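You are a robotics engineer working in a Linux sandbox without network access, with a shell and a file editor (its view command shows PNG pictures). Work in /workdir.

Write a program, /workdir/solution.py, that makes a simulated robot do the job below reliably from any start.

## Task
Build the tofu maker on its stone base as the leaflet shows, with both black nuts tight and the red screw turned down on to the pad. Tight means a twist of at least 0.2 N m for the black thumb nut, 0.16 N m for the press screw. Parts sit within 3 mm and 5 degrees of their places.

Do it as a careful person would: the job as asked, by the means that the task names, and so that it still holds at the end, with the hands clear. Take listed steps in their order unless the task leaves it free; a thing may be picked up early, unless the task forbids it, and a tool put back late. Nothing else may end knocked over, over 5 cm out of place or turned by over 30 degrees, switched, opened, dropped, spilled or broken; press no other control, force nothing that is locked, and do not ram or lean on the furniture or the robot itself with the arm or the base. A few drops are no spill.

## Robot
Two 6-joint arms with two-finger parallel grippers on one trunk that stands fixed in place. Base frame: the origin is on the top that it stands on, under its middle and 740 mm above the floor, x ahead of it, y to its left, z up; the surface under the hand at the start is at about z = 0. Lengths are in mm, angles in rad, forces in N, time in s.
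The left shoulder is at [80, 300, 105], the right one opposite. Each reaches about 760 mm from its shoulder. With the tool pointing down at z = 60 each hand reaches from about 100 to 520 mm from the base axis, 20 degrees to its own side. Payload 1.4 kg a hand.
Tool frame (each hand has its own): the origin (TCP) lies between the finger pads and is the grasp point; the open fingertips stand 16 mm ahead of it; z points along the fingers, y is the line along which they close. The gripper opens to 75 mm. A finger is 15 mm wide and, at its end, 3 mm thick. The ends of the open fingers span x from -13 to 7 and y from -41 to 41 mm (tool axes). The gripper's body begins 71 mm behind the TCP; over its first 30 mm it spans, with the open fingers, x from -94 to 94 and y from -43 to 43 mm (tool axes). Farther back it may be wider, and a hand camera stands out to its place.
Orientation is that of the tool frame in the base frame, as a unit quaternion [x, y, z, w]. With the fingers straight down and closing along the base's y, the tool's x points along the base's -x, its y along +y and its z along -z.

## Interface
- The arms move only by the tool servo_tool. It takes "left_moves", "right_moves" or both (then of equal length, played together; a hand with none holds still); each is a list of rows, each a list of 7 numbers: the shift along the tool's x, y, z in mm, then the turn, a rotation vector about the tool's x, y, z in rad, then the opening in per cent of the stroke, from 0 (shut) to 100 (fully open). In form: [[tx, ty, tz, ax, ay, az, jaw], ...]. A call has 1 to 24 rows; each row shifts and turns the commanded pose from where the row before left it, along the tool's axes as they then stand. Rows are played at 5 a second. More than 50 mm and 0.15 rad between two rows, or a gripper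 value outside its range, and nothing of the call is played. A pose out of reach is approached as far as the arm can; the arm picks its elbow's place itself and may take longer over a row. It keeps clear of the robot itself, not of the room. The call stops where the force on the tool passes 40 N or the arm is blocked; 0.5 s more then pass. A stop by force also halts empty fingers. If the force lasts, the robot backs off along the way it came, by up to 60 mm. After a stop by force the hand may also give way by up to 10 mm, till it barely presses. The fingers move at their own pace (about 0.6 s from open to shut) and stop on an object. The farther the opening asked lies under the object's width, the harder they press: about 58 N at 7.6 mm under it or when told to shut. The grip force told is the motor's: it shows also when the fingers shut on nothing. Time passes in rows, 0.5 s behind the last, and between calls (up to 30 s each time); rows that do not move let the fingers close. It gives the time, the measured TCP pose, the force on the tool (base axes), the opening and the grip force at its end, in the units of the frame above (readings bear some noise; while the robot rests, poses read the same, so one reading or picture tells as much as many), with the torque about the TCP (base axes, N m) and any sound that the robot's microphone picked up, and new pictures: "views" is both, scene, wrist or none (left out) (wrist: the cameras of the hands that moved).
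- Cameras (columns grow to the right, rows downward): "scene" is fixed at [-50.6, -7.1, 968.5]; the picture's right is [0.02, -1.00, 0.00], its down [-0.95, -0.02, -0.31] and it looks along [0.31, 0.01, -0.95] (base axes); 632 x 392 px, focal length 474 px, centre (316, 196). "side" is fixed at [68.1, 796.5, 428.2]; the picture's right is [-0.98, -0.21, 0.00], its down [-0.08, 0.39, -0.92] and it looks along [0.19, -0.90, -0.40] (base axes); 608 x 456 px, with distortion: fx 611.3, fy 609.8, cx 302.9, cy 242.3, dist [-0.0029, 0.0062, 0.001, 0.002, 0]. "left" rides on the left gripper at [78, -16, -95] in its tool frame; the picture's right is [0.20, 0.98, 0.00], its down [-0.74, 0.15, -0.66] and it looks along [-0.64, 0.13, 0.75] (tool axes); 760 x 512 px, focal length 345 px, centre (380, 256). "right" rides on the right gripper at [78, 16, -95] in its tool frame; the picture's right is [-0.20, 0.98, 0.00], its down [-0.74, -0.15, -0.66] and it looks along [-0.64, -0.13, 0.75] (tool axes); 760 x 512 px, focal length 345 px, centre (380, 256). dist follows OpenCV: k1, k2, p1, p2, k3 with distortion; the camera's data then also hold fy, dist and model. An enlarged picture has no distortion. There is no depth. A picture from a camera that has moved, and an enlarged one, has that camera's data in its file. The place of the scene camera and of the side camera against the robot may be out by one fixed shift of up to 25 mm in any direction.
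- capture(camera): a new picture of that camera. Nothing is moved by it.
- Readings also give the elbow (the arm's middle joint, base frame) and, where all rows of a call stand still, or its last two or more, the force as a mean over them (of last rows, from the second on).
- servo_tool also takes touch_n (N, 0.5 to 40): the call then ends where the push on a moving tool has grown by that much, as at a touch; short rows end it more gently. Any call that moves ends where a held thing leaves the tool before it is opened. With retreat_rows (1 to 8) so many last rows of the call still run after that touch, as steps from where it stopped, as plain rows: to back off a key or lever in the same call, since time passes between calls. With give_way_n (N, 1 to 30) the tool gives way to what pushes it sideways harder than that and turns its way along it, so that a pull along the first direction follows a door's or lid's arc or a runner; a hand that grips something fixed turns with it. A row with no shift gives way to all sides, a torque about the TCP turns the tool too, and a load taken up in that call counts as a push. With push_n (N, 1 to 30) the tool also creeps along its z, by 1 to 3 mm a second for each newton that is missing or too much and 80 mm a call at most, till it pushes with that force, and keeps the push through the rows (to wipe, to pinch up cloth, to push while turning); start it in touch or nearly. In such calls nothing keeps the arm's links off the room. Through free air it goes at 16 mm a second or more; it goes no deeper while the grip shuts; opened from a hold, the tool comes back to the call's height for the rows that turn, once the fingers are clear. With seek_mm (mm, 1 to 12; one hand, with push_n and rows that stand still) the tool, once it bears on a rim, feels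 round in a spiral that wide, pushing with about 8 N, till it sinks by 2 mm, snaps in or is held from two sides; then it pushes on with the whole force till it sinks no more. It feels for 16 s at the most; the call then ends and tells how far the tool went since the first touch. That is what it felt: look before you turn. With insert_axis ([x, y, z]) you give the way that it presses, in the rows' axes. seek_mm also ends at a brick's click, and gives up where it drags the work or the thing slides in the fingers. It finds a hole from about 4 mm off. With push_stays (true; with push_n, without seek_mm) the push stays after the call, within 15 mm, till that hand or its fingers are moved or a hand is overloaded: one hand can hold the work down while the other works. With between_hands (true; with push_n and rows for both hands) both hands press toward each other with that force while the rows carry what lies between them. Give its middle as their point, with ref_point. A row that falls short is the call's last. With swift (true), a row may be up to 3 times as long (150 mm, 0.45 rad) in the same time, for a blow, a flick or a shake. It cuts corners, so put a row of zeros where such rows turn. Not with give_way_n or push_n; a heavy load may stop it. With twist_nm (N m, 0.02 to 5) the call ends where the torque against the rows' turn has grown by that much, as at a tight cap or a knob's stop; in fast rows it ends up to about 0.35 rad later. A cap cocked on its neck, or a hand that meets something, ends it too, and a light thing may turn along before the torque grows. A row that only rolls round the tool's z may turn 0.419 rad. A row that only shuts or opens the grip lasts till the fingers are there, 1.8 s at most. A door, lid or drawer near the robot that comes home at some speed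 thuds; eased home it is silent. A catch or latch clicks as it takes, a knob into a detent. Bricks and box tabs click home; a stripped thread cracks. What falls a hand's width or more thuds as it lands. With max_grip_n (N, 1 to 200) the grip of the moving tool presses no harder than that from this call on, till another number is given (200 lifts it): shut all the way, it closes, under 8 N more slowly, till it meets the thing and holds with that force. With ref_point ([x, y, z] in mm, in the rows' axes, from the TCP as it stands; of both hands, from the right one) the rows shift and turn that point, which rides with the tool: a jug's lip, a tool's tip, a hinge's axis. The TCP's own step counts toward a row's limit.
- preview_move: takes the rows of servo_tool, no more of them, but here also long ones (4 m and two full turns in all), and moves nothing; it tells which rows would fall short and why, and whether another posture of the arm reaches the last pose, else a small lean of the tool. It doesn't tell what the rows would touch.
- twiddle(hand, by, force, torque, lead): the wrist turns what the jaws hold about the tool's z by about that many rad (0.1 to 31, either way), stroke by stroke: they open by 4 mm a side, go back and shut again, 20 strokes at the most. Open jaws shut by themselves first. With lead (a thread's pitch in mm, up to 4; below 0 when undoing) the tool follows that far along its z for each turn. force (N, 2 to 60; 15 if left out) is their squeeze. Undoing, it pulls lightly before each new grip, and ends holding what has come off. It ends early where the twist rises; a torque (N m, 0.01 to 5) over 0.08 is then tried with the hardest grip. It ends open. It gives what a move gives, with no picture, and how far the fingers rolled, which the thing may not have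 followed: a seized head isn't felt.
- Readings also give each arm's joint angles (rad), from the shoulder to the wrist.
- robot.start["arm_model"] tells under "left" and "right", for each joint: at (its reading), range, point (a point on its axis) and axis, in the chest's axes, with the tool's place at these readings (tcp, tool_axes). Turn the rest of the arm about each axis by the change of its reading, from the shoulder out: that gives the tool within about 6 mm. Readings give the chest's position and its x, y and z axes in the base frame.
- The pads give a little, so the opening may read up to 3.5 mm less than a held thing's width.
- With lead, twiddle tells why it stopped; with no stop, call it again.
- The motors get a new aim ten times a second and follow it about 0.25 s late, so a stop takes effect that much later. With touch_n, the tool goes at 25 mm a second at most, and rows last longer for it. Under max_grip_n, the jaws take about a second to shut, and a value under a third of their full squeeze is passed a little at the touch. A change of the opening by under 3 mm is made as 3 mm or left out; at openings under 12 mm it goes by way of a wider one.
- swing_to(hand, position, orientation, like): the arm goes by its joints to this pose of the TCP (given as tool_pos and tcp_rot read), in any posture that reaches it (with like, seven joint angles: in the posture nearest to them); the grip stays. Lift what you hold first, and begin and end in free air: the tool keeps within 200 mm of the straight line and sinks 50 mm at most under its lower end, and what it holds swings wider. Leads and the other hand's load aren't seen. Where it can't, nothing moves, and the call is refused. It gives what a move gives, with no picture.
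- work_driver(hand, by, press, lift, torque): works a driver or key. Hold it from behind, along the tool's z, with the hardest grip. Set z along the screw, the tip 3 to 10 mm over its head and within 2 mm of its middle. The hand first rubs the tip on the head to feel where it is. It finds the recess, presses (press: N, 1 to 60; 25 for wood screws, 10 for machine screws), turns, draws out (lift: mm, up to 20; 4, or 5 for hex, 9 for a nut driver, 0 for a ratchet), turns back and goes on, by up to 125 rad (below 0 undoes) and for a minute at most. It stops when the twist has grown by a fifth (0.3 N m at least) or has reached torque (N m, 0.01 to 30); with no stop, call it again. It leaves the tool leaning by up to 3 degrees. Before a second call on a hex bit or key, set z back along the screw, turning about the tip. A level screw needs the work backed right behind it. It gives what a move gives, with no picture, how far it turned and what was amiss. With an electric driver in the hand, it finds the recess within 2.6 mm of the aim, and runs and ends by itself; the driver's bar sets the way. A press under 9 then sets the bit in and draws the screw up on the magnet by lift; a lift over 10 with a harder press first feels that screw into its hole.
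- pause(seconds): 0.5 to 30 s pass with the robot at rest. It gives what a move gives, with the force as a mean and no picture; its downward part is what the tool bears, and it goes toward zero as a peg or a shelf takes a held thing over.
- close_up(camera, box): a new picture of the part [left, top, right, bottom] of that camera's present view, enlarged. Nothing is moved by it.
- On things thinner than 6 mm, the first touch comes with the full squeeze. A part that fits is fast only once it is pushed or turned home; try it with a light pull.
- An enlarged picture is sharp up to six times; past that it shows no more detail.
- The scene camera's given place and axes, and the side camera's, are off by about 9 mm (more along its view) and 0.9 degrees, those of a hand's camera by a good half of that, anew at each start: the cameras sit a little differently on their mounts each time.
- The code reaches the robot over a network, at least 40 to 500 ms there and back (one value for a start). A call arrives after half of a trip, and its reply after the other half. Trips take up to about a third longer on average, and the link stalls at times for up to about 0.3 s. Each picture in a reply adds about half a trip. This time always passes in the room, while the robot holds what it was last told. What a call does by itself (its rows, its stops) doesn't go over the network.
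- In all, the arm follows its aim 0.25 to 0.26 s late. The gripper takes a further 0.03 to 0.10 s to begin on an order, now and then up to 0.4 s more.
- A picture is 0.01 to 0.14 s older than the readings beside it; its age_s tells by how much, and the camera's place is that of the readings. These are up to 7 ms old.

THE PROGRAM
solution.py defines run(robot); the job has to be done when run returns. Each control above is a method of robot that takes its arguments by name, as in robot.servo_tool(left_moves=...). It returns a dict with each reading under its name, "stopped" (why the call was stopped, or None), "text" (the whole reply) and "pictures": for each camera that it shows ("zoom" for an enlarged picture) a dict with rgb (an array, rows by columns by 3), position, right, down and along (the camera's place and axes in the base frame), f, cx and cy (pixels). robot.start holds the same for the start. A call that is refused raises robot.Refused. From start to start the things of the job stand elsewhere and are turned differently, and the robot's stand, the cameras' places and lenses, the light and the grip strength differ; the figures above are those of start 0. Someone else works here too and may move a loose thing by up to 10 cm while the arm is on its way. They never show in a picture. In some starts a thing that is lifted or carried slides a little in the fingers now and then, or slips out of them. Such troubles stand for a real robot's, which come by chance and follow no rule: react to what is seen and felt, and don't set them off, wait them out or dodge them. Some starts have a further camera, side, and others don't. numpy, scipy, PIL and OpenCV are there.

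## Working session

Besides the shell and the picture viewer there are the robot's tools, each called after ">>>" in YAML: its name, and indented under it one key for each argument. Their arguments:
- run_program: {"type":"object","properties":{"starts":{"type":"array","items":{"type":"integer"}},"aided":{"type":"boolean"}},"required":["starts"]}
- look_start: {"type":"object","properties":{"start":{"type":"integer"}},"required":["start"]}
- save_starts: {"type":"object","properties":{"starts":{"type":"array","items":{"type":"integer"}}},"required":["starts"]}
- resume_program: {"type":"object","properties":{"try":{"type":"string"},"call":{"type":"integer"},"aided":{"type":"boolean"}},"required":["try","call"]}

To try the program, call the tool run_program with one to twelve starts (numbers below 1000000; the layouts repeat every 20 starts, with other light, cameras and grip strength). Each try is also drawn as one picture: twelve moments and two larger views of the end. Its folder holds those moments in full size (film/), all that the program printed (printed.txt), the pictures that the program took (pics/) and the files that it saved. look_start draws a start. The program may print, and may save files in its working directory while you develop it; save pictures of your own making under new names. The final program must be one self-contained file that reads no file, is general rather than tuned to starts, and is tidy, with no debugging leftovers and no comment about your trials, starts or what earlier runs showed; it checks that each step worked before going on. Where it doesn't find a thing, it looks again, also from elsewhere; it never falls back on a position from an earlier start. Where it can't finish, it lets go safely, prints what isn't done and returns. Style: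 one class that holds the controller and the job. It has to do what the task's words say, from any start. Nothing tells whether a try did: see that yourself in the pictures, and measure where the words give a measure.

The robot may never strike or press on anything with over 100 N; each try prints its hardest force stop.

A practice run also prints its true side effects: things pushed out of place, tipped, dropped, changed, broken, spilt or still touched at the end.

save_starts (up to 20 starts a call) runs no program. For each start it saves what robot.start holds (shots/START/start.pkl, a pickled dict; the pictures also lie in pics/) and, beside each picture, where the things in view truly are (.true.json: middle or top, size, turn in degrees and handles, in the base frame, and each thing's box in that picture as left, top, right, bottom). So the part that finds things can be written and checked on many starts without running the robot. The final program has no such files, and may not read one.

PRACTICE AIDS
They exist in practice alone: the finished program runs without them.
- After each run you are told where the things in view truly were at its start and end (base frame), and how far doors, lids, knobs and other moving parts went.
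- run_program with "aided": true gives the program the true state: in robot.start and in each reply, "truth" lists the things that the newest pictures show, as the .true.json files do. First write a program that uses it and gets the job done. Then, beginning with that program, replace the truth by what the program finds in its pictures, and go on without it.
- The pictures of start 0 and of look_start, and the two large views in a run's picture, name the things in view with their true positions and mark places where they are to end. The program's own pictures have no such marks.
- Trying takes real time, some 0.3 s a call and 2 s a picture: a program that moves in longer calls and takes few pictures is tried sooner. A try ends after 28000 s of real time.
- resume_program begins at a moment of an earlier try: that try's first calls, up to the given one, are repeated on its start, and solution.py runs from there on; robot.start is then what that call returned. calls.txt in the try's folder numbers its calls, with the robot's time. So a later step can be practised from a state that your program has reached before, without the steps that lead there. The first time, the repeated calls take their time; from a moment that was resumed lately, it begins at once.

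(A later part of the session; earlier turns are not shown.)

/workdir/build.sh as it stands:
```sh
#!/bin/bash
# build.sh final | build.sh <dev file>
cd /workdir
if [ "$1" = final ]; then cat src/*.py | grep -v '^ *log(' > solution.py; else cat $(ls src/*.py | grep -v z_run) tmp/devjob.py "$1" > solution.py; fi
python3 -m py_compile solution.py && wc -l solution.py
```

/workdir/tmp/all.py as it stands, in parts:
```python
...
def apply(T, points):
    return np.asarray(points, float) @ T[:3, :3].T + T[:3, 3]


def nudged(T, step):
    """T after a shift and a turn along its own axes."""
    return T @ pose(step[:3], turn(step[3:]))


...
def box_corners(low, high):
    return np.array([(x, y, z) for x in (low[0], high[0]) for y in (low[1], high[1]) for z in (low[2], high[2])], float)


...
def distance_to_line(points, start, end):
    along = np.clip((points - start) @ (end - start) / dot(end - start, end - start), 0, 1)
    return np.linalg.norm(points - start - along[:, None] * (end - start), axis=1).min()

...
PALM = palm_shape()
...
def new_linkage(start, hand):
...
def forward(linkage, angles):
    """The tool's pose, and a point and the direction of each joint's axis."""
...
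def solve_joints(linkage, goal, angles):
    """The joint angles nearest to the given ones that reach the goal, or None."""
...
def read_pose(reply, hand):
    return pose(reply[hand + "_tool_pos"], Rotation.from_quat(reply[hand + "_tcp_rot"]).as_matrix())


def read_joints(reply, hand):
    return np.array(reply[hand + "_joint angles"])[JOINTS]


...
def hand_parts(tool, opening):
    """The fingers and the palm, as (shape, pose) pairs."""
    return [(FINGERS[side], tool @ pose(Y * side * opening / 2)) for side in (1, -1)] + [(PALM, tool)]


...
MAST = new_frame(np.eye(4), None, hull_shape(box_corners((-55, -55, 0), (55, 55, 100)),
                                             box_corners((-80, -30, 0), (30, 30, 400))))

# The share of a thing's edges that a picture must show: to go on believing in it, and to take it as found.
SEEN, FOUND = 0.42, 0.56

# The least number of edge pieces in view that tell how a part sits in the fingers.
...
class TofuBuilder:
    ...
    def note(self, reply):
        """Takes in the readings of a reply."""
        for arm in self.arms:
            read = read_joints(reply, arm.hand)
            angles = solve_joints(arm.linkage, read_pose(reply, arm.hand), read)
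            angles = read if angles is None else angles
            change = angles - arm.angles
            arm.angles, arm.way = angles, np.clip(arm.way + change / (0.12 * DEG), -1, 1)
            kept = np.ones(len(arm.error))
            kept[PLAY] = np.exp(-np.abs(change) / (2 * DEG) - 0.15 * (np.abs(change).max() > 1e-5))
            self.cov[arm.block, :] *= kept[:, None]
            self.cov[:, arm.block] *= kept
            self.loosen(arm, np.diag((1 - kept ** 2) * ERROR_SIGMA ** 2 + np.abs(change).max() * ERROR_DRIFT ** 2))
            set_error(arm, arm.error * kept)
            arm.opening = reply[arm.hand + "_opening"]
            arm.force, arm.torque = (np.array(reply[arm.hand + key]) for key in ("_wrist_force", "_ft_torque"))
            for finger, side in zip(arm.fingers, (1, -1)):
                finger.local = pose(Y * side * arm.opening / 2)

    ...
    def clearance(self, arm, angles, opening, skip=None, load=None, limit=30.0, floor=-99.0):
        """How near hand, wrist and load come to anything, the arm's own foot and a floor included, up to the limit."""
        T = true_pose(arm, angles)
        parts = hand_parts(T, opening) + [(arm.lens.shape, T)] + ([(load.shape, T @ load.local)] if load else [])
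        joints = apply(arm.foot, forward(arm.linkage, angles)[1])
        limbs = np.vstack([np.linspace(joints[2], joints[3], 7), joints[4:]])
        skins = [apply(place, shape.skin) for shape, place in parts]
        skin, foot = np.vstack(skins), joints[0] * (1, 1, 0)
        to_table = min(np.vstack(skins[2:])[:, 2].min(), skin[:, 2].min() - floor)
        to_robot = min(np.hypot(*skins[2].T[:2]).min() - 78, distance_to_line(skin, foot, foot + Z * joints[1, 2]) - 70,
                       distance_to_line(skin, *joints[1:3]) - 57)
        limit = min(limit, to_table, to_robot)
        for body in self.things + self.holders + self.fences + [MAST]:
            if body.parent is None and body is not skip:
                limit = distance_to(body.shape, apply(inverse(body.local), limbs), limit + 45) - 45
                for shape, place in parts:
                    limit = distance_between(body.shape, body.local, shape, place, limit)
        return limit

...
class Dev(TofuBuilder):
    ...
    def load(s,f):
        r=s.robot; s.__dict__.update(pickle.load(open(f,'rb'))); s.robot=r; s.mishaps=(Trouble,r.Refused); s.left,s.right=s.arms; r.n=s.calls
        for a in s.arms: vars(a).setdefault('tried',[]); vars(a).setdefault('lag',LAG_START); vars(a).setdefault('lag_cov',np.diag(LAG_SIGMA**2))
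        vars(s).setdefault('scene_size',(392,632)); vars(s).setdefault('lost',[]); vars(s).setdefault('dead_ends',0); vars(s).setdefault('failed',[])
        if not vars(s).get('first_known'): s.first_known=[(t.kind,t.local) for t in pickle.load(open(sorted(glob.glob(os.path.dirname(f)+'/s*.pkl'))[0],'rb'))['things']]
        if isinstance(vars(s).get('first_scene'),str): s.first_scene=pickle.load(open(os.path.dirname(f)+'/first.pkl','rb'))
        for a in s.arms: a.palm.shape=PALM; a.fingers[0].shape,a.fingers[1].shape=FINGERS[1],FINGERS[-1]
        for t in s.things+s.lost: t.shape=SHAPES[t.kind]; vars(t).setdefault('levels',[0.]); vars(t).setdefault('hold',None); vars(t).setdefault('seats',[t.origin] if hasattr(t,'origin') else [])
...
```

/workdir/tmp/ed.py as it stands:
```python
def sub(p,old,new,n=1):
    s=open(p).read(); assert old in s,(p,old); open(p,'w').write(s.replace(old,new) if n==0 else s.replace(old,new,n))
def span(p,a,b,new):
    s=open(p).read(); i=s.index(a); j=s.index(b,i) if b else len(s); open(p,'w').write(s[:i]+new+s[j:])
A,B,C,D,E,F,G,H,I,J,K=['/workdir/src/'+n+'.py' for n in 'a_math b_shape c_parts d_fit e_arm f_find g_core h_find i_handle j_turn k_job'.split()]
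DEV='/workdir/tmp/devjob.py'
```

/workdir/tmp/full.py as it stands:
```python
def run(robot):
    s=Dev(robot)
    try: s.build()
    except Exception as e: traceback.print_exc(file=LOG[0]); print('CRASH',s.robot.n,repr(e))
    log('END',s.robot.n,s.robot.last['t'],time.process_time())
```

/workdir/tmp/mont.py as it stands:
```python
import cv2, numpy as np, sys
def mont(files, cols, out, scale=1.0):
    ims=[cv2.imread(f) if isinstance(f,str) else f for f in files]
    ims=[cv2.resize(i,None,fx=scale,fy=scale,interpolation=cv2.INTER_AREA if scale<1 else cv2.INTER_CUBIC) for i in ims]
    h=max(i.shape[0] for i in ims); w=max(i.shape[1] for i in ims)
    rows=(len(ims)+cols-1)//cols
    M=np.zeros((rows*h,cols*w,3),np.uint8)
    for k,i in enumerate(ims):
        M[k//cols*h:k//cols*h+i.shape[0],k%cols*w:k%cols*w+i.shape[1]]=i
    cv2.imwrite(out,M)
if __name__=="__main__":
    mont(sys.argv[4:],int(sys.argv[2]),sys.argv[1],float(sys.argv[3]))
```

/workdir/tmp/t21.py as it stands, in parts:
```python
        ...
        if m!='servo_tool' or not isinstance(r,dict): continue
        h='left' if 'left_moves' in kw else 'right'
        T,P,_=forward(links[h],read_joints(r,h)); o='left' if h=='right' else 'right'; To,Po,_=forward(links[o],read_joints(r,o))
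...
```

View /workdir/start0/pics/000_side.png

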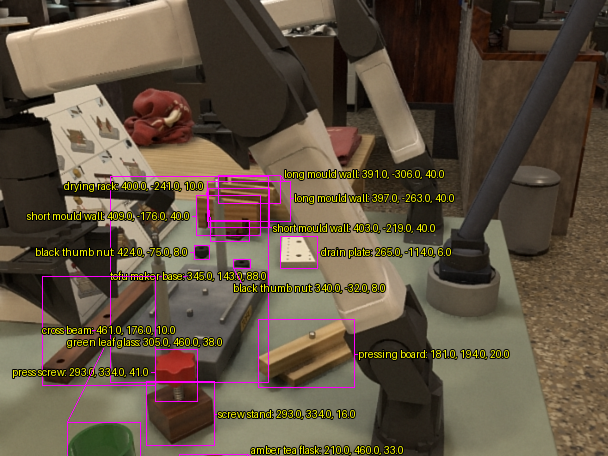

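View /workdir/start0/pics/000_scene.png

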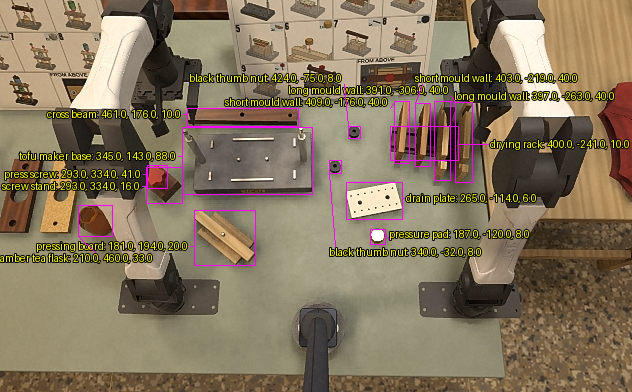

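```bash
cd /workdir/tmp && OMP_NUM_THREADS=1 python3 - <<'E'
import pickle,numpy as np
from dev import *
stops,passed=pickle.load(open('stops.pkl','rb'))
def feats(T,P,op):
    skins=[apply(place,shape.skin) for shape,place in hand_parts(T,op)]
    skin=np.vstack(skins); foot=P[0]*(1,1,0)
    limbs=np.vstack([np.linspace(P[2],P[3],7),P[4:]])
    return dict(mast=np.hypot(*skins[2].T[:2]).min(), foot=distance_to_line(skin,foot,foot+Z*P[1,2]), upper=distance_to_line(skin,*P[1:3]),
      fore=distance_to_line(np.vstack(skins),P[2],P[3]), wfoot=distance_to_line(P[3:],foot,foot+Z*P[1,2]), wupper=distance_to_line(P[3:],*P[1:3]), lmast=np.hypot(*limbs.T[:2]).min())
for run,i,h,why,T,P,op,To,Po in stops:
    if 'body' in why:
        print(run,i,h,{k:round(float(v)) for k,v in feats(T,P,op).items()},P.round().astype(int).tolist())
F=[feats(T,P,op) for run,i,h,why,T,P,op,To,Po in passed[::3]]
for k in F[0]:
    v=np.array([f[k] for f in F]); print(k,np.sort(v)[[0,2,5,10,30,100]].round())
E
```

```text
034_start2 252 right {'mast': 65, 'foot': 137, 'upper': 123, 'fore': 44, 'wfoot': 175, 'wupper': 154, 'lmast': 149} [[60, -300, 64], [60, -280, 105], [62, -469, 289], [59, -219, 260], [59, -137, 240], [64, -137, 188]]
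034_start2 256 right {'mast': 66, 'foot': 136, 'upper': 122, 'fore': 44, 'wfoot': 174, 'wupper': 153, 'lmast': 150} [[60, -300, 64], [60, -280, 105], [63, -471, 287], [58, -220, 260], [57, -139, 240], [63, -139, 187]]
034_start2 298 right {'mast': 63, 'foot': 141, 'upper': 126, 'fore': 44, 'wfoot': 178, 'wupper': 156, 'lmast': 145} [[60, -300, 64], [60, -280, 105], [59, -463, 296], [61, -213, 260], [62, -131, 241], [67, -131, 188]]
034_start2 302 right {'mast': 65, 'foot': 139, 'upper': 125, 'fore': 44, 'wfoot': 176, 'wupper': 155, 'lmast': 147} [[60, -300, 64], [60, -280, 105], [59, -466, 293], [61, -216, 260], [61, -134, 241], [67, -134, 188]]
034_start2 322 right {'mast': 61, 'foot': 144, 'upper': 129, 'fore': 45, 'wfoot': 180, 'wupper': 157, 'lmast': 142} [[60, -300, 64], [60, -280, 105], [56, -458, 300], [62, -209, 260], [64, -127, 241], [69, -127, 188]]
042_start8 154 right {'mast': 236, 'foot': 161, 'upper': 142, 'fore': 44, 'wfoot': 210, 'wupper': 193, 'lmast': 280} [[60, -300, 64], [76, -289, 105], [-51, -377, 319], [156, -233, 310], [216, -192, 269], [202, -195, 219]]
042_start8 157 right {'mast': 234, 'foot': 160, 'upper': 141, 'fore': 44, 'wfoot': 211, 'wupper': 194, 'lmast': 279} [[60, -300, 64], [76, -289, 105], [-51, -378, 318], [155, -233, 314], [216, -192, 273], [200, -195, 222]]
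042_start8 160 right {'mast': 235, 'foot': 159, 'upper': 140, 'fore': 44, 'wfoot': 210, 'wupper': 194, 'lmast': 280} [[60, -300, 64], [76, -289, 105], [-51, -377, 319], [156, -233, 312], [216, -192, 271], [201, -195, 220]]
042_start8 163 right {'mast': 237, 'foot': 158, 'upper': 139, 'fore': 43, 'wfoot': 210, 'wupper': 194, 'lmast': 283} [[60, -300, 64], [77, -289, 105], [-69, -383, 304], [142, -247, 324], [206, -206, 288], [193, -206, 237]]
042_start8 166 right {'mast': 237, 'foot': 158, 'upper': 140, 'fore': 42, 'wfoot': 210, 'wupper': 194, 'lmast': 283} [[60, -300, 64], [77, -289, 105], [-68, -382, 305], [144, -246, 322], [208, -205, 287], [194, -205, 235]]
042_start8 169 right {'mast': 237, 'foot': 160, 'upper': 141, 'fore': 44, 'wfoot': 210, 'wupper': 193, 'lmast': 282} [[60, -300, 64], [76, -289, 105], [-51, -375, 319], [158, -234, 309], [218, -193, 268], [203, -196, 218]]
042_start8 172 right {'mast': 236, 'foot': 159, 'upper': 141, 'fore': 44, 'wfoot': 209, 'wupper': 193, 'lmast': 281} [[60, -300, 64], [76, -289, 105], [-51, -376, 319], [157, -233, 309], [217, -192, 268], [202, -195, 217]]
046_start1 41 right {'mast': 93, 'foot': 124, 'upper': 108, 'fore': 29, 'wfoot': 168, 'wupper': 149, 'lmast': 105} [[60, -300, 64], [56, -280, 105], [74, -368, 353], [28, -148, 241], [18, -103, 170], [45, -136, 138]]
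047_start2 696 left {'mast': 141, 'foot': 77, 'upper': 64, 'fore': 29, 'wfoot': 146, 'wupper': 127, 'lmast': 144} [[60, 300, 64], [61, 280, 105], [56, 414, 332], [64, 174, 255], [66, 128, 186], [85, 165, 153]]
047_start2 699 left {'mast': 141, 'foot': 77, 'upper': 66, 'fore': 29, 'wfoot': 146, 'wupper': 127, 'lmast': 143} [[60, 300, 64], [61, 280, 105], [57, 414, 333], [64, 174, 254], [65, 127, 185], [85, 164, 152]]
047_start2 728 left {'mast': 119, 'foot': 76, 'upper': 58, 'fore': 30, 'wfoot': 152, 'wupper': 133, 'lmast': 119} [[60, 300, 64], [54, 281, 105], [76, 347, 360], [3, 133, 249], [-1, 119, 167], [32, 157, 151]]
047_start2 732 left {'mast': 117, 'foot': 78, 'upper': 59, 'fore': 30, 'wfoot': 153, 'wupper': 134, 'lmast': 117} [[60, 300, 64], [54, 281, 105], [76, 352, 358], [9, 134, 252], [4, 117, 170], [35, 156, 152]]
047_start2 762 left {'mast': 125, 'foot': 68, 'upper': 51, 'fore': 29, 'wfoot': 143, 'wupper': 124, 'lmast': 129} [[60, 300, 64], [58, 280, 105], [66, 369, 353], [46, 140, 250], [44, 121, 168], [69, 165, 151]]
047_start2 766 left {'mast': 126, 'foot': 66, 'upper': 50, 'fore': 29, 'wfoot': 142, 'wupper': 123, 'lmast': 130} [[60, 300, 64], [58, 280, 105], [66, 371, 353], [45, 142, 250], [44, 123, 168], [69, 166, 151]]
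047_start4 717 left {'mast': 125, 'foot': 86, 'upper': 73, 'fore': 29, 'wfoot': 156, 'wupper': 138, 'lmast': 128} [[60, 300, 64], [59, 280, 105], [64, 399, 340], [54, 162, 256], [53, 116, 186], [74, 152, 154]]
047_start4 721 left {'mast': 125, 'foot': 86, 'upper': 73, 'fore': 29, 'wfoot': 156, 'wupper': 137, 'lmast': 127} [[60, 300, 64], [59, 280, 105], [65, 399, 341], [53, 161, 256], [51, 116, 185], [73, 152, 153]]
047_start4 754 left {'mast': 105, 'foot': 91, 'upper': 72, 'fore': 29, 'wfoot': 166, 'wupper': 146, 'lmast': 112} [[60, 300, 64], [52, 281, 105], [73, 333, 363], [-11, 124, 249], [-17, 111, 167], [20, 146, 151]]
047_start4 758 left {'mast': 107, 'foot': 90, 'upper': 71, 'fore': 29, 'wfoot': 165, 'wupper': 145, 'lmast': 113} [[60, 300, 64], [52, 281, 105], [74, 335, 362], [-10, 126, 250], [-16, 112, 168], [21, 147, 153]]
047_start4 790 left {'mast': 123, 'foot': 73, 'upper': 56, 'fore': 29, 'wfoot': 146, 'wupper': 127, 'lmast': 124} [[60, 300, 64], [57, 280, 105], [72, 369, 353], [32, 142, 252], [28, 121, 170], [57, 162, 152]]
047_start4 794 left {'mast': 125, 'foot': 71, 'upper': 54, 'fore': 29, 'wfoot': 144, 'wupper': 126, 'lmast': 126} [[60, 300, 64], [56, 280, 105], [72, 369, 353], [31, 142, 251], [28, 123, 169], [57, 164, 152]]
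mast [58. 62. 68. 79. 84. 95.]
foot [ 66.  73.  79.  87. 108. 128.]
upper [ 50.  56.  63.  71.  91. 111.]
fore [25. 26. 26. 26. 26. 26.]
wfoot [142. 144. 156. 158. 169. 208.]
wupper [123. 126. 136. 140. 148. 181.]
lmast [ 85.  91.  95.  97. 106. 113.]
```

```bash
cd /workdir/tmp && cat > t22.py <<'E'
from dev import *
import re
def feats(T,P,op):
    skins=[apply(place,shape.skin) for shape,place in hand_parts(T,op)]
    skin=np.vstack(skins); foot=P[0]*(1,1,0)
    limbs=np.vstack([np.linspace(P[2],P[3],7),P[4:]])
    return dict(mast=np.hypot(*skins[2].T[:2]).min(), foot=distance_to_line(skin,foot,foot+Z*P[1,2]), upper=distance_to_line(skin,*P[1:3]), lmast=np.hypot(*limbs.T[:2]).min())
for run,idx in [('042_start8',[154,163]),('046_start1',[41]),('047_start2',[696,728,762]),('047_start4',[717,754,790])]:
    fh=open('/workdir/runs/%s/rec.pkl'%run,'rb'); rec=[]
    while True:
        try: rec.append(pickle.load(fh))
        except EOFError: break
    links={h:new_linkage(rec[0][2],h) for h in('left','right')}
    for i in idx:
        m,kw,r=rec[i]; h='left' if 'left_moves' in kw else 'right'
        print(run,i,len(kw[h+'_moves']),r['text'][:420].replace('\n',' '))
        pr=[x for x in rec[:i] if isinstance(x[2],dict) and h+'_tool_pos' in x[2]][-1][2]
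        T=read_pose(pr,h); q=read_joints(pr,h)
        print('   from',T[:3,3].round(),'to',np.round(r[h+'_tool_pos']))
        for row in kw[h+'_moves']:
            T=nudged(T,np.array(row[:6])); q2=solve_joints(links[h],T,q); q=q if q2 is None else q2
            P=forward(links[h],q)[1]
            print('     ',T[:3,3].round(),np.degrees(q).round(),{k:round(float(v)) for k,v in feats(T,P,r[h+'_opening']).items()})
E
OMP_NUM_THREADS=1 python3 t22.py 2>&1 | cut -c1-520 | head -90
```

```text
042_start8 154 8 t: 433.4 left_tool_pos: [290.1, 369.4, 222.4] left_tcp_rot: [-0.117, 0.976, 0.016, 0.185] left_wrist_force: [1.7, -0.3, 1.3] left_ft_torque: [0.0, 0.06, 0.05] left_opening: 45.1 left_grip_force: 0.0 left_joint angles: [-0.307, -0.222, 0.0, 1.627, 1.365, 1.536, -0.061] left_elbow: [24.1, 289.0, 363.0] right_tool_pos: [224.2, -164.3, 85.6] right_tcp_rot: [-0.398, 0.869, 0.133, 0.264] right_wrist_force: [2.0, 1.1, 2.4] 
   from [ 223. -167.  220.] to [ 224. -164.   86.]
      [ 224. -168.  207.] [ 34. -31. 111.  67.  81. -12.] {'mast': 237, 'foot': 218, 'upper': 195, 'lmast': 282}
      [ 224. -168.  176.] [ 34. -33. 120.  61.  81. -12.] {'mast': 237, 'foot': 198, 'upper': 181, 'lmast': 282}
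      [ 224. -168.  145.] [ 34. -35. 128.  54.  81. -12.] {'mast': 237, 'foot': 180, 'upper': 164, 'lmast': 282}
      [ 223. -168.  113.] [ 34. -36. 135.  48.  81. -12.] {'mast': 237, 'foot': 167, 'upper': 149, 'lmast': 282}
      [ 223. -168.   82.] [ 34. -37. 143.  41.  81. -12.] {'mast': 237, 'foot': 157, 'upper': 139, 'lmast': 281}
      [ 222. -169.   60.] [ 34. -35. 147.  36.  81. -12.] {'mast': 237, 'foot': 152, 'upper': 133, 'lmast': 282}
      [ 222. -169.   52.] [ 34. -35. 148.  34.  81. -12.] {'mast': 237, 'foot': 151, 'upper': 132, 'lmast': 281}
      [ 222. -169.   52.] [ 34. -35. 148.  34.  81. -12.] {'mast': 237, 'foot': 151, 'upper': 132, 'lmast': 281}
042_start8 163 6 t: 453.8 left_tool_pos: [289.6, 369.5, 221.9] left_tcp_rot: [-0.118, 0.976, 0.016, 0.184] left_wrist_force: [1.7, 0.1, 1.4] left_ft_torque: [-0.01, 0.03, 0.04] left_opening: 45.1 left_grip_force: 0.0 left_joint angles: [-0.307, -0.222, 0.0, 1.628, 1.363, 1.536, -0.061] left_elbow: [23.8, 288.0, 362.9] right_tool_pos: [221.8, -169.1, 106.5] right_tcp_rot: [-0.392, 0.86, 0.145, 0.294] right_wrist_force: [0.9, 1.1, 4.6]
   from [ 221. -168.  140.] to [ 222. -169.  106.]
      [ 222. -169.  130.] [ 33. -40. 135.  48.  79. -13.] {'mast': 237, 'foot': 166, 'upper': 149, 'lmast': 283}
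      [ 222. -169.  103.] [ 33. -41. 141.  43.  79. -13.] {'mast': 237, 'foot': 157, 'upper': 138, 'lmast': 283}
      [ 220. -167.   77.] [ 34. -41. 147.  37.  80. -12.] {'mast': 234, 'foot': 148, 'upper': 130, 'lmast': 280}
      [ 219. -168.   58.] [ 34. -40. 151.  33.  80. -12.] {'mast': 234, 'foot': 145, 'upper': 126, 'lmast': 280}
      [ 219. -168.   51.] [ 34. -40. 152.  32.  80. -12.] {'mast': 234, 'foot': 143, 'upper': 124, 'lmast': 280}
      [ 219. -168.   51.] [ 34. -40. 152.  32.  80. -12.] {'mast': 234, 'foot': 143, 'upper': 124, 'lmast': 280}
046_start1 41 6 t: 89.5 left_tool_pos: [294.7, 369.1, 223.9] left_tcp_rot: [-0.104, 0.977, 0.006, 0.186] left_wrist_force: [-1.1, -0.4, -1.3] left_ft_torque: [0.01, 0.03, 0.02] left_opening: 44.9 left_grip_force: 0.1 left_joint angles: [-0.312, -0.201, 0.0, 1.604, 1.37, 1.51, -0.089] left_elbow: [29.1, 290.1, 364.0] right_tool_pos: [150.3, -106.5, 52.7] right_tcp_rot: [0.953, 0.089, 0.283, -0.067] right_wrist_force: [-0.8, 5.7, 8.2]
   from [ 152. -106.   53.] to [ 150. -106.   53.]
      [ 144. -115.   41.] [104. -18. 151.  46. 122. -88.] {'mast': 99, 'foot': 118, 'upper': 104, 'lmast': 106}
      [ 146. -113.   47.] [102. -20. 151.  46. 122. -89.] {'mast': 98, 'foot': 119, 'upper': 103, 'lmast': 108}
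      [ 148. -115.   46.] [102. -20. 151.  47. 122. -89.] {'mast': 101, 'foot': 116, 'upper': 101, 'lmast': 110}
      [ 150. -117.   48.] [102. -21. 151.  47. 123. -90.] {'mast': 103, 'foot': 114, 'upper': 99, 'lmast': 113}
      [ 149. -106.   51.] [102. -20. 150.  45. 123. -90.] {'mast': 92, 'foot': 125, 'upper': 109, 'lmast': 104}
      [ 150. -105.   52.] [101. -20. 150.  45. 123. -90.] {'mast': 92, 'foot': 126, 'upper': 109, 'lmast': 104}
047_start2 696 6 t: 1827.1 left_tool_pos: [196.5, 149.4, 72.8] left_tcp_rot: [0.947, -0.086, 0.309, 0.005] left_wrist_force: [0.9, 0.4, 1.3] left_ft_torque: [0.01, 0.04, -0.02] left_opening: 56.6 left_grip_force: 0.1 left_joint angles: [1.538, -0.534, 0.0, 2.655, 0.922, 2.192, -1.817] left_elbow: [55.9, 414.0, 332.0] left hand out of reach, approached as far as the arm can: row 5 (row 5: the arm would meet the robot's body; short by 
   from [197. 148. 172.] to [196. 149.  73.]
      [197. 147. 156.] [  88.  -33.  134.   73.  125. -104.] {'mast': 138, 'foot': 98, 'upper': 81, 'lmast': 142}
      [197. 148. 124.] [  88.  -33.  141.   66.  125. -104.] {'mast': 138, 'foot': 83, 'upper': 66, 'lmast': 141}
      [196. 148.  92.] [  88.  -31.  148.   58.  126. -103.] {'mast': 138, 'foot': 78, 'upper': 60, 'lmast': 141}
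      [195. 149.  73.] [  89.  -30.  152.   53.  126. -103.] {'mast': 138, 'foot': 78, 'upper': 65, 'lmast': 141}
      [195. 149.  65.] [  89.  -29.  153.   51.  126. -103.] {'mast': 139, 'foot': 77, 'upper': 68, 'lmast': 141}
      [195. 149.  65.] [  89.  -29.  153.   51.  126. -103.] {'mast': 139, 'foot': 77, 'upper': 68, 'lmast': 141}
047_start2 728 6 t: 1909.0 left_tool_pos: [146.1, 166.7, 73.6] left_tcp_rot: [0.947, 0.003, 0.319, -0.039] left_wrist_force: [0.0, -1.5, 1.1] left_ft_torque: [0.02, -0.05, 0.0] left_opening: 57.0 left_grip_force: 0.1 left_joint angles: [1.899, -0.269, 0.0, 2.532, 1.201, 2.15, -1.14] left_elbow: [76.1, 348.0, 359.1] left hand out of reach, approached as far as the arm can: row 1 (row 1: the arm would meet the robot's body; short by 3.
   from [146. 166.  74.] to [146. 167.  74.]
      [149. 167.  72.] [108. -15. 146.  68. 124. -65.] {'mast': 118, 'foot': 77, 'upper': 59, 'lmast': 119}
      [148. 165.  66.] [109. -14. 147.  66. 124. -65.] {'mast': 119, 'foot': 78, 'upper': 60, 'lmast': 119}
      [149. 165.  59.] [109. -12. 148.  63. 125. -65.] {'mast': 119, 'foot': 78, 'upper': 62, 'lmast': 119}
      [149. 165.  54.] [109. -12. 149.  62. 125. -65.] {'mast': 119, 'foot': 77, 'upper': 64, 'lmast': 119}
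      [151. 166.  53.] [108. -11. 149.  61. 125. -64.] {'mast': 118, 'foot': 77, 'upper': 64, 'lmast': 119}
      [151. 166.  53.] [108. -11. 149.  61. 125. -64.] {'mast': 118, 'foot': 77, 'upper': 64, 'lmast': 119}
047_start2 762 11 t: 2000.5 left_tool_pos: [182.2, 188.6, 74.9] left_tcp_rot: [0.943, 0.054, 0.322, -0.066] left_wrist_force: [0.7, -0.1, 1.7] left_ft_torque: [0.06, -0.05, -0.02] left_opening: 56.6 left_grip_force: 0.3 left_joint angles: [1.658, -0.347, 0.0, 2.581, 1.169, 2.194, -1.286] left_elbow: [66.0, 370.1, 353.2] left hand out of reach, approached as far as the arm can: row 10 (row 10: the arm would meet the robot's body; short
   from [188. 186. 182.] to [182. 189.  75.]
      [188. 188. 179.] [110. -30. 143.  85. 151. -39.] {'mast': 140, 'foot': 85, 'upper': 70, 'lmast': 160}
      [188. 189. 173.] [107. -30. 142.  85. 146. -46.] {'mast': 141, 'foot': 81, 'upper': 65, 'lmast': 154}
      [187. 189. 167.] [105. -30. 140.  85. 141. -53.] {'mast': 141, 'foot': 79, 'upper': 61, 'lmast': 149}
      [186. 188. 162.] [102. -30. 138.  84. 137. -59.] {'mast': 140, 'foot': 78, 'upper': 60, 'lmast': 145}
      [184. 187. 154.] [ 99. -28. 137.  84. 132. -65.] {'mast': 138, 'foot': 78, 'upper': 60, 'lmast': 137}
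      [184. 190. 147.] [ 96. -26. 136.  85. 128. -70.] {'mast': 130, 'foot': 76, 'upper': 58, 'lmast': 133}
      [182. 192. 130.] [ 94. -25. 137.  83. 124. -75.] {'mast': 126, 'foot': 72, 'upper': 53, 'lmast': 131}
      [180. 191.  97.] [ 95. -23. 144.  74. 124. -74.] {'mast': 126, 'foot': 66, 'upper': 46, 'lmast': 130}
      [180. 191.  77.] [ 95. -21. 147.  69. 124. -74.] {'mast': 126, 'foot': 66, 'upper': 48, 'lmast': 130}
      [180. 191.  69.] [ 95. -20. 149.  66. 124. -74.] {'mast': 126, 'foot': 65, 'upper': 50, 'lmast': 130}
      [180. 191.  69.] [ 95. -20. 149.  66. 124. -74.] {'mast': 126, 'foot': 65, 'upper': 50, 'lmast': 130}
047_start4 717 6 t: 1983.2 left_tool_pos: [184.3, 132.4, 73.0] left_tcp_rot: [0.947, -0.1, 0.305, 0.017] left_wrist_force: [-0.1, 0.6, 0.8] left_ft_torque: [-0.01, 0.0, 0.04] left_opening: 57.1 left_grip_force: 0.0 left_joint angles: [1.611, -0.469, 0.0, 2.62, 0.908, 2.185, -1.768] left_elbow: [64.4, 399.0, 340.1] left hand out of reach, approached as far as the arm can: row 2 (row 2: the arm would meet the robot's body; short by 7.0
   from [185. 133.  77.] to [184. 132.  73.]
      [184. 132.  74.] [  93.  -27.  150.   53.  125. -101.] {'mast': 126, 'foot': 86, 'upper': 72, 'lmast': 127}
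      [184. 133.  66.] [  93.  -26.  151.   50.  125. -101.] {'mast': 126, 'foot': 86, 'upper': 75, 'lmast': 127}
      [183. 134.  59.] [  93.  -25.  153.   48.  125. -100.] {'mast': 126, 'foot': 85, 'upper': 78, 'lmast': 127}
      [183. 134.  54.] [  93.  -25.  154.   47.  125. -100.] {'mast': 126, 'foot': 85, 'upper': 81, 'lmast': 128}
      [183. 134.  52.] [  93.  -24.  154.   46.  125. -100.] {'mast': 126, 'foot': 85, 'upper': 82, 'lmast': 128}
      [183. 134.  52.] [  93.  -24.  154.   46.  125. -100.] {'mast': 126, 'foot': 85, 'upper': 82, 'lmast': 128}
047_start4 754 5 t: 2087.1 left_tool_pos: [136.2, 147.7, 77.3] left_tcp_rot: [0.943, -0.009, 0.332, -0.013] left_wrist_force: [-0.2, 0.5, 1.7] left_ft_torque: [0.02, -0.04, -0.01] left_opening: 57.1 left_grip_force: 0.1 left_joint angles: [1.955, -0.211, 0.0, 2.491, 1.178, 2.183, -1.105] left_elbow: [73.0, 332.9, 362.9] left hand out of reach, approached as far as the arm can: row 2 (row 2: the arm would meet the robot's body; short 
   from [136. 147.  78.] to [136. 148.  77.]
      [138. 147.  75.] [112. -11. 143.  66. 126. -64.] {'mast': 105, 'foot': 91, 'upper': 73, 'lmast': 112}
      [139. 148.  65.] [112. -10. 145.  63. 126. -64.] {'mast': 107, 'foot': 90, 'upper': 73, 'lmast': 113}
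      [140. 148.  59.] [112. -10. 146.  61. 126. -64.] {'mast': 107, 'foot': 90, 'upper': 74, 'lmast': 113}
      [141. 148.  56.] [111.  -9. 147.  61. 126. -64.] {'mast': 108, 'foot': 90, 'upper': 74, 'lmast': 113}
      [141. 148.  56.] [111.  -9. 147.  61. 126. -64.] {'mast': 108, 'foot': 90, 'upper': 74, 'lmast': 113}
047_start4 790 6 t: 2194.7 left_tool_pos: [172.7, 174.6, 77.2] left_tcp_rot: [0.943, 0.032, 0.329, -0.033] left_wrist_force: [0.1, 0.1, 1.1] left_ft_torque: [0.0, -0.08, 0.03] left_opening: 56.9 left_grip_force: 0.1 left_joint angles: [1.745, -0.349, 0.0, 2.574, 1.154, 2.208, -1.251] left_elbow: [72.1, 369.0, 352.9] left hand out of reach, approached as far as the arm can: row 1 (row 1: the arm would meet the robot's body; short by 4
   from [172. 175.  78.] to [173. 175.  77.]
      [174. 176.  74.] [ 99. -19. 148.  65. 126. -72.] {'mast': 123, 'foot': 73, 'upper': 57, 'lmast': 124}
      [176. 176.  68.] [ 99. -18. 149.  63. 128. -71.] {'mast': 123, 'foot': 73, 'upper': 59, 'lmast': 125}
      [176. 177.  61.] [ 99. -17. 151.  61. 128. -71.] {'mast': 124, 'foot': 72, 'upper': 62, 'lmast': 125}
      [176. 178.  56.] [ 99. -16. 152.  59. 128. -71.] {'mast': 124, 'foot': 72, 'upper': 63, 'lmast': 126}
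      [176. 178.  54.] [ 99. -16. 152.  59. 128. -71.] {'mast': 124, 'foot': 72, 'upper': 64, 'lmast': 126}
      [176. 178.  54.] [ 99. -16. 152.  59. 128. -71.] {'mast': 124, 'foot': 72, 'upper': 64, 'lmast': 126}
```

```bash
cd /workdir/tmp && cat > t23.py <<'E'
from dev import *
import matplotlib
E
OMP_NUM_THREADS=1 python3 - <<'E'
import pickle,numpy as np
from dev import *
stops,passed=pickle.load(open('stops.pkl','rb'))
def lowest(T,op):
    s=apply(T,PALM.skin); return s
rows=[]
for run,i,h,why,T,P,op,To,Po in passed:
    s=lowest(T,op); m=(s[:,0]<100)&(np.abs(s[:,1])<260)
    if m.any():
        k=np.flatnonzero(m)[s[m,2].argmin()]
        rows.append((s[k,2],run,i,h,s[k].round().tolist(),P[5].round().tolist()))
rows.sort()
seen={}
for r in rows:
    if seen.setdefault(r[1],0)<2 and r[0]<110: print(r); seen[r[1]]+=1
print()
for run,i,h,why,T,P,op,To,Po in stops:
    if 'body' in why:
        s=lowest(T,op); m=(s[:,0]<100)&(np.abs(s[:,1])<260)
        if m.any(): k=np.flatnonzero(m)[s[m,2].argmin()]; print(run,i,s[k].round(),P[5].round())
E
```

```text
(np.float64(30.174815573074333), '046_start1', 161, 'right', [97.0, -187.0, 30.0], [104.0, -151.0, 111.0])
(np.float64(30.174815573074333), '046_start1', 162, 'right', [97.0, -187.0, 30.0], [105.0, -151.0, 111.0])
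(np.float64(36.070918329186526), '046_start312', 73, 'left', [98.0, -24.0, 36.0], [138.0, -43.0, 106.0])
(np.float64(36.896664187811155), '046_start312', 74, 'left', [99.0, -23.0, 37.0], [139.0, -42.0, 106.0])
(np.float64(39.014779917444436), '047_start16', 866, 'left', [99.0, -112.0, 39.0], [127.0, -142.0, 115.0])
(np.float64(39.04431769423127), '047_start16', 867, 'left', [99.0, -113.0, 39.0], [127.0, -143.0, 115.0])
(np.float64(40.581545362108606), '034_start9', 698, 'left', [100.0, -71.0, 41.0], [130.0, -102.0, 104.0])
(np.float64(47.25997010219183), '043_start12', 133, 'left', [100.0, 153.0, 47.0], [101.0, 145.0, 111.0])
(np.float64(47.49585930719441), '043_start12', 134, 'left', [100.0, 147.0, 47.0], [101.0, 145.0, 111.0])
(np.float64(66.4055265806087), '046_start6', 16, 'right', [98.0, -76.0, 66.0], [128.0, -110.0, 144.0])
(np.float64(66.42713769890617), '046_start6', 15, 'right', [99.0, -76.0, 66.0], [129.0, -110.0, 144.0])
(np.float64(69.15775001551026), '047_start2', 765, 'left', [71.0, 130.0, 69.0], [69.0, 166.0, 151.0])
(np.float64(70.69455684181824), '047_start2', 727, 'left', [29.0, 120.0, 71.0], [32.0, 157.0, 151.0])
(np.float64(71.03055399358664), '046_start14', 17, 'right', [100.0, -92.0, 71.0], [112.0, -122.0, 149.0])
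(np.float64(71.34769998156526), '046_start14', 16, 'right', [100.0, -92.0, 71.0], [112.0, -122.0, 149.0])
(np.float64(72.50721441568908), '047_start4', 789, 'left', [59.0, 122.0, 73.0], [57.0, 162.0, 152.0])
(np.float64(72.55753218750313), '047_start4', 793, 'left', [59.0, 125.0, 73.0], [56.0, 164.0, 153.0])
(np.float64(81.43951320126777), '034_start0', 274, 'left', [100.0, 39.0, 81.0], [117.0, 83.0, 154.0])
(np.float64(81.54967006638), '034_start0', 273, 'left', [98.0, 39.0, 82.0], [115.0, 82.0, 154.0])
(np.float64(85.28991817446442), '043_start28', 254, 'left', [99.0, 82.0, 85.0], [164.0, 73.0, 131.0])
(np.float64(85.51697951909327), '043_start28', 255, 'left', [99.0, 82.0, 86.0], [164.0, 73.0, 131.0])
(np.float64(86.69785665701116), '046_start8', 16, 'right', [98.0, -41.0, 87.0], [172.0, -47.0, 123.0])
(np.float64(87.40294256408167), '043_start8', 298, 'left', [97.0, 79.0, 87.0], [167.0, 70.0, 131.0])
(np.float64(87.60961013059202), '046_start8', 15, 'right', [99.0, -41.0, 88.0], [173.0, -47.0, 124.0])
(np.float64(87.8224624887451), '030_start88', 283, 'right', [100.0, 41.0, 88.0], [145.0, 7.0, 148.0])
(np.float64(88.14486557968104), '043_start8', 297, 'left', [97.0, 79.0, 88.0], [166.0, 70.0, 132.0])
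(np.float64(88.67756443794529), '034_start9', 696, 'left', [98.0, -72.0, 89.0], [128.0, -103.0, 151.0])
(np.float64(89.74530216449796), '030_start88', 282, 'right', [98.0, 34.0, 90.0], [145.0, 7.0, 149.0])
(np.float64(90.31844996235351), '032_start133', 296, 'left', [100.0, -28.0, 90.0], [150.0, -39.0, 157.0])
(np.float64(90.40483810178033), '032_start133', 295, 'left', [99.0, -28.0, 90.0], [149.0, -39.0, 157.0])
(np.float64(91.69350261827562), '034_start2', 236, 'right', [91.0, -55.0, 92.0], [142.0, -20.0, 157.0])
(np.float64(91.69350261827562), '034_start2', 237, 'right', [91.0, -55.0, 92.0], [142.0, -20.0, 157.0])
(np.float64(92.27298990184342), '029_start65', 259, 'left', [95.0, -37.0, 92.0], [129.0, -71.0, 161.0])
(np.float64(92.31162209225545), '030_start85', 287, 'left', [95.0, -36.0, 92.0], [128.0, -72.0, 161.0])
(np.float64(92.37671632804525), '030_start85', 286, 'left', [96.0, -36.0, 92.0], [128.0, -72.0, 161.0])
(np.float64(92.54929782133684), '029_start65', 258, 'left', [95.0, -37.0, 93.0], [129.0, -71.0, 161.0])
(np.float64(93.02953309257971), '032_start125', 292, 'left', [96.0, -36.0, 93.0], [128.0, -72.0, 162.0])
(np.float64(93.09624608527375), '032_start125', 293, 'left', [95.0, -36.0, 93.0], [127.0, -72.0, 162.0])
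(np.float64(94.41998265087122), '042_start11', 291, 'left', [100.0, -37.0, 94.0], [151.0, -61.0, 164.0])
(np.float64(94.48635956901313), '042_start11', 292, 'left', [99.0, -37.0, 94.0], [151.0, -61.0, 164.0])
(np.float64(96.83412202056238), '047_start17', 264, 'left', [95.0, -96.0, 97.0], [155.0, -124.0, 157.0])
(np.float64(96.83412202056238), '047_start17', 265, 'left', [95.0, -96.0, 97.0], [155.0, -124.0, 157.0])
(np.float64(100.38895559317571), '030_start83', 268, 'left', [98.0, -66.0, 100.0], [146.0, -89.0, 163.0])
(np.float64(100.44933235632358), '034_start3', 257, 'left', [97.0, -67.0, 100.0], [145.0, -89.0, 163.0])
(np.float64(101.14160466164816), '042_start216', 252, 'left', [98.0, -113.0, 101.0], [142.0, -92.0, 99.0])
(np.float64(101.14160466164816), '042_start216', 253, 'left', [98.0, -113.0, 101.0], [142.0, -92.0, 99.0])
(np.float64(101.70652965223405), '030_start89', 232, 'left', [98.0, 63.0, 102.0], [157.0, 92.0, 162.0])
(np.float64(101.7698948760341), '030_start83', 267, 'left', [98.0, -66.0, 102.0], [146.0, -88.0, 165.0])
(np.float64(101.92020993208497), '034_start3', 256, 'left', [97.0, -67.0, 102.0], [146.0, -89.0, 165.0])
(np.float64(102.10459972406382), '047_start13', 279, 'left', [99.0, 43.0, 102.0], [148.0, 76.0, 161.0])
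(np.float64(102.27755090228645), '032_start120', 245, 'left', [99.0, 161.0, 102.0], [148.0, 155.0, 162.0])
(np.float64(103.23334612040314), '032_start123', 283, 'left', [96.0, -70.0, 103.0], [145.0, -90.0, 166.0])
(np.float64(103.33740578882714), '033_start3', 74, 'left', [97.0, -63.0, 103.0], [144.0, -88.0, 167.0])
(np.float64(103.35691877828381), '033_start3', 73, 'left', [97.0, -64.0, 103.0], [144.0, -88.0, 167.0])
(np.float64(103.43432695171077), '030_start91', 276, 'left', [99.0, 92.0, 103.0], [144.0, 94.0, 165.0])
(np.float64(103.45272046580332), '047_start13', 278, 'left', [99.0, 43.0, 103.0], [148.0, 76.0, 163.0])
(np.float64(103.71545795599133), '032_start123', 282, 'left', [96.0, -70.0, 104.0], [146.0, -90.0, 166.0])
(np.float64(103.82107421549114), '030_start91', 275, 'left', [100.0, 91.0, 104.0], [144.0, 94.0, 165.0])
(np.float64(103.83343268157165), '030_start80', 274, 'left', [98.0, 161.0, 104.0], [146.0, 155.0, 164.0])
(np.float64(104.05010097043285), '032_start120', 244, 'left', [96.0, 155.0, 104.0], [149.0, 155.0, 164.0])
(np.float64(104.4545216213217), '030_start80', 273, 'left', [98.0, 160.0, 104.0], [147.0, 155.0, 164.0])
(np.float64(106.09302062003547), '030_start89', 234, 'left', [98.0, 63.0, 106.0], [157.0, 92.0, 166.0])

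034_start2 252 [  99. -134.  108.] [  64. -137.  188.]
034_start2 256 [  98. -136.  108.] [  63. -139.  187.]
034_start2 298 [  96. -126.  109.] [  67. -131.  188.]
034_start2 302 [  96. -129.  109.] [  67. -134.  188.]
034_start2 322 [  98. -122.  109.] [  69. -127.  188.]
046_start1 41 [  44. -173.   57.] [  45. -136.  138.]
047_start2 696 [ 73. 127.  73.] [ 85. 165. 153.]
047_start2 699 [ 72. 126.  73.] [ 85. 164. 152.]
047_start2 728 [ 30. 120.  70.] [ 32. 157. 151.]
047_start2 732 [ 30. 119.  71.] [ 35. 156. 152.]
047_start2 762 [ 72. 129.  69.] [ 69. 165. 151.]
047_start2 766 [ 71. 130.  69.] [ 69. 166. 151.]
047_start4 717 [ 60. 114.  75.] [ 74. 152. 154.]
047_start4 721 [ 60. 113.  74.] [ 73. 152. 153.]
047_start4 754 [ 18. 106.  72.] [ 20. 146. 151.]
047_start4 758 [ 19. 107.  73.] [ 21. 147. 153.]
047_start4 790 [ 59. 122.  72.] [ 57. 162. 152.]
047_start4 794 [ 59. 125.  72.] [ 57. 164. 152.]
```

```bash
cd /workdir/tmp && OMP_NUM_THREADS=1 python3 - <<'E'
import pickle,numpy as np
from dev import *
stops,passed=pickle.load(open('stops.pkl','rb'))
best={}
for run,i,h,why,T,P,op,To,Po in passed:
    s=apply(T,PALM.skin); d=np.maximum(s[:,0]-80,s[:,2]-76).min()
    if d<best.get(run,(99,))[0]: best[run]=(round(float(d),1),i,h,T[:3,3].round().tolist())
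for k,v in sorted(best.items(),key=lambda kv:kv[1])[:16]: print(k,v)
print()
for run,i,h,why,T,P,op,To,Po in stops:
    s=apply(T,PALM.skin); print(run,i,why,round(float(np.maximum(s[:,0]-80,s[:,2]-76).min()),1), 'other', round(float(distance_to_line(np.vstack([s,P[3:]]),*Po[1:3]))), round(float(distance_to_line(np.vstack([s,P[3:]]),*Po[2:4]))),Po[1:4].round().tolist())
d=[(min(distance_to_line(np.vstack([apply(T,PALM.skin),P[3:]]),*Po[k:k+2]) for k in(1,2)),run,i) for run,i,h,why,T,P,op,To,Po in passed[::2]]
best={}
for v,run,i in d:
    if v<best.get(run,(999,))[0]: best[run]=(round(float(v)),i)
print(sorted(best.items(),key=lambda kv:kv[1])[:10])
E
```

```text
046_start1 (-20.1, 24, 'right', [151.0, -107.0, 52.0])
043_start12 (-8.4, 137, 'left', [201.0, 137.0, 84.0])
047_start2 (-6.8, 765, 'left', [182.0, 189.0, 75.0])
047_start4 (-3.5, 789, 'left', [172.0, 175.0, 77.0])
046_start312 (0.6, 76, 'left', [202.0, 20.0, 51.0])
046_start14 (6.6, 16, 'right', [161.0, -87.0, 25.0])
046_start6 (8.3, 16, 'right', [165.0, -65.0, 19.0])
047_start16 (10.7, 887, 'left', [227.0, -97.0, 54.0])
043_start28 (13.3, 254, 'left', [94.0, 30.0, 20.0])
043_start8 (13.5, 298, 'left', [95.0, 30.0, 20.0])
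030_start88 (13.6, 283, 'right', [96.0, 13.0, 18.0])
046_start8 (13.7, 16, 'right', [98.0, 12.0, 22.0])
034_start0 (14.1, 274, 'left', [154.0, 73.0, 21.0])
032_start133 (14.5, 296, 'left', [128.0, -47.0, 21.0])
034_start2 (15.7, 237, 'right', [136.0, -50.0, 22.0])
029_start65 (16.3, 259, 'left', [125.0, -56.0, 24.0])

033_start3 111 the other arm 207.8 other 65 61 [[79.0, -306.0, 105.0], [35.0, -292.0, 365.0], [258.0, -360.0, 462.0]]
034_start2 252 the robot's body 32.1 other 353 387 [[79.0, 306.0, 105.0], [37.0, 292.0, 365.0], [259.0, 363.0, 462.0]]
034_start2 256 the robot's body 32.1 other 355 389 [[79.0, 306.0, 105.0], [37.0, 292.0, 365.0], [259.0, 364.0, 462.0]]
034_start2 298 the robot's body 32.8 other 347 382 [[79.0, 306.0, 105.0], [38.0, 293.0, 366.0], [260.0, 364.0, 461.0]]
034_start2 302 the robot's body 32.9 other 350 384 [[79.0, 306.0, 105.0], [38.0, 293.0, 366.0], [260.0, 365.0, 461.0]]
034_start2 322 the robot's body 32.9 other 343 379 [[79.0, 306.0, 105.0], [38.0, 293.0, 366.0], [260.0, 363.0, 462.0]]
042_start8 154 the robot's body 78.1 other 438 471 [[79.0, 306.0, 105.0], [24.0, 288.0, 363.0], [244.0, 358.0, 462.0]]
042_start8 157 the robot's body 77.7 other 438 469 [[79.0, 306.0, 105.0], [24.0, 288.0, 363.0], [244.0, 358.0, 462.0]]
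042_start8 160 the robot's body 77.0 other 439 471 [[79.0, 306.0, 105.0], [24.0, 288.0, 363.0], [245.0, 359.0, 462.0]]
042_start8 163 the robot's body 82.7 other 446 471 [[79.0, 306.0, 105.0], [24.0, 288.0, 363.0], [245.0, 359.0, 462.0]]
042_start8 166 the robot's body 81.5 other 445 471 [[79.0, 306.0, 105.0], [23.0, 288.0, 363.0], [244.0, 358.0, 462.0]]
042_start8 169 the robot's body 77.5 other 440 473 [[79.0, 306.0, 105.0], [23.0, 288.0, 363.0], [244.0, 359.0, 462.0]]
042_start8 172 the robot's body 77.0 other 439 472 [[79.0, 306.0, 105.0], [23.0, 288.0, 363.0], [244.0, 359.0, 462.0]]
046_start1 41 the robot's body -19.1 other 382 438 [[79.0, 306.0, 105.0], [29.0, 290.0, 364.0], [249.0, 361.0, 464.0]]
047_start17 732 the other arm 203.2 other 60 29 [[79.0, 306.0, 105.0], [21.0, 287.0, 362.0], [239.0, 358.0, 468.0]]
047_start17 733 the other arm 203.9 other 59 28 [[79.0, 306.0, 105.0], [22.0, 287.0, 362.0], [239.0, 359.0, 468.0]]
047_start17 742 the other arm 203.9 other 61 28 [[79.0, 306.0, 105.0], [21.0, 287.0, 362.0], [240.0, 359.0, 464.0]]
047_start17 743 the other arm 205.5 other 61 26 [[79.0, 306.0, 105.0], [20.0, 287.0, 362.0], [239.0, 359.0, 464.0]]
047_start17 744 the other arm 204.7 other 60 26 [[79.0, 306.0, 105.0], [20.0, 287.0, 362.0], [239.0, 359.0, 464.0]]
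047_start2 696 the robot's body -2.5 other 420 446 [[79.0, -306.0, 105.0], [9.0, -283.0, 359.0], [226.0, -354.0, 466.0]]
047_start2 699 the robot's body -3.4 other 420 446 [[79.0, -306.0, 105.0], [9.0, -283.0, 359.0], [226.0, -354.0, 466.0]]
047_start2 728 the robot's body -5.6 other 417 430 [[79.0, -306.0, 105.0], [8.0, -283.0, 358.0], [224.0, -354.0, 466.0]]
047_start2 732 the robot's body -4.8 other 414 428 [[79.0, -306.0, 105.0], [8.0, -283.0, 358.0], [224.0, -354.0, 466.0]]
047_start2 762 the robot's body -6.9 other 416 433 [[79.0, -306.0, 105.0], [7.0, -283.0, 358.0], [224.0, -354.0, 467.0]]
047_start2 766 the robot's body -6.8 other 418 435 [[79.0, -306.0, 105.0], [7.0, -283.0, 358.0], [224.0, -354.0, 467.0]]
047_start4 717 the robot's body -1.4 other 404 439 [[79.0, -306.0, 105.0], [20.0, -286.0, 361.0], [238.0, -360.0, 465.0]]
047_start4 721 the robot's body -1.7 other 405 439 [[79.0, -306.0, 105.0], [20.0, -286.0, 361.0], [238.0, -360.0, 465.0]]
047_start4 754 the robot's body -4.1 other 405 427 [[79.0, -307.0, 105.0], [22.0, -287.0, 362.0], [240.0, -363.0, 464.0]]
047_start4 758 the robot's body -2.9 other 406 429 [[79.0, -307.0, 105.0], [22.0, -287.0, 362.0], [240.0, -363.0, 464.0]]
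047_start4 790 the robot's body -3.7 other 421 438 [[79.0, -307.0, 105.0], [21.0, -286.0, 362.0], [239.0, -363.0, 463.0]]
047_start4 794 the robot's body -4.2 other 422 439 [[79.0, -307.0, 105.0], [21.0, -286.0, 362.0], [239.0, -363.0, 463.0]]
[('047_start16', (54, 818)), ('029_start72', (65, 489)), ('032_start126', (65, 539)), ('043_start12', (65, 645)), ('030_start86', (66, 554)), ('029_start66', (66, 743)), ('032_start124', (68, 580)), ('043_start216', (68, 640)), ('032_start132', (73, 566)), ('033_start6', (74, 82))]
```

```bash
cd /workdir/tmp && python3 - <<'E'
from ed import *
sub(G,"""        to_robot = min(np.hypot(*skins[2].T[:2]).min() - 78, distance_to_line(skin, foot, foot + Z * joints[1, 2]) - 70,
                       distance_to_line(skin, *joints[1:3]) - 57)
""","""        to_robot = min(np.hypot(*skins[2].T[:2]).min() - 78, distance_to_line(skin, foot, foot + Z * joints[1, 2]) - 70,
                       distance_to_line(skin, *joints[1:3]) - 57, (skins[2][:, ::2] - TRUNK).max(1).min())
""")
sub(G,"""                                             box_corners((-80, -30, 0), (30, 30, 400))))
""","""                                             box_corners((-80, -30, 0), (30, 30, 400))))

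# How far ahead and how high the trunk reaches between the shoulders.
TRUNK = (80, 76)
""")
E
cat t13.py; cd /workdir && ./build.sh tmp/full.py
```

```text
from dev import *
SAVE[0]=False; LOG[0]=open('/dev/null','w')
for k in map(int,sys.argv[1:]):
    s=Dev(FakeRobot(load_start(k))); s.from_truth()
    if s.missing(): print(k,'missing',s.missing()); continue
    s.first_known=s.known(); s.mark_surroundings(); out=[]
    for kind,place in s.steps():
        thing=min(s.named(kind,False),key=lambda t:np.linalg.norm(t.local[:3,3]-place()[:3,3])); r=''
        try:
            for _ in range(5):
                m=s.plan_fetch(thing,place())
                if m.spot is None: r+=f'{m.arm.hand[0]}{m.hold.cost:.0f}'; break
                r+=f'{m.arm.hand[0]}{"T" if m.hold.slant else "F"}{m.cost:.0f}>'; thing.local=m.spot
        except Trouble: r+='FAIL'
        out.append(f'{SHORT[kind]}:{r}'); thing.local=place(); thing.placed=True
    print(k,' '.join(out),flush=True)
2625 solution.py
```

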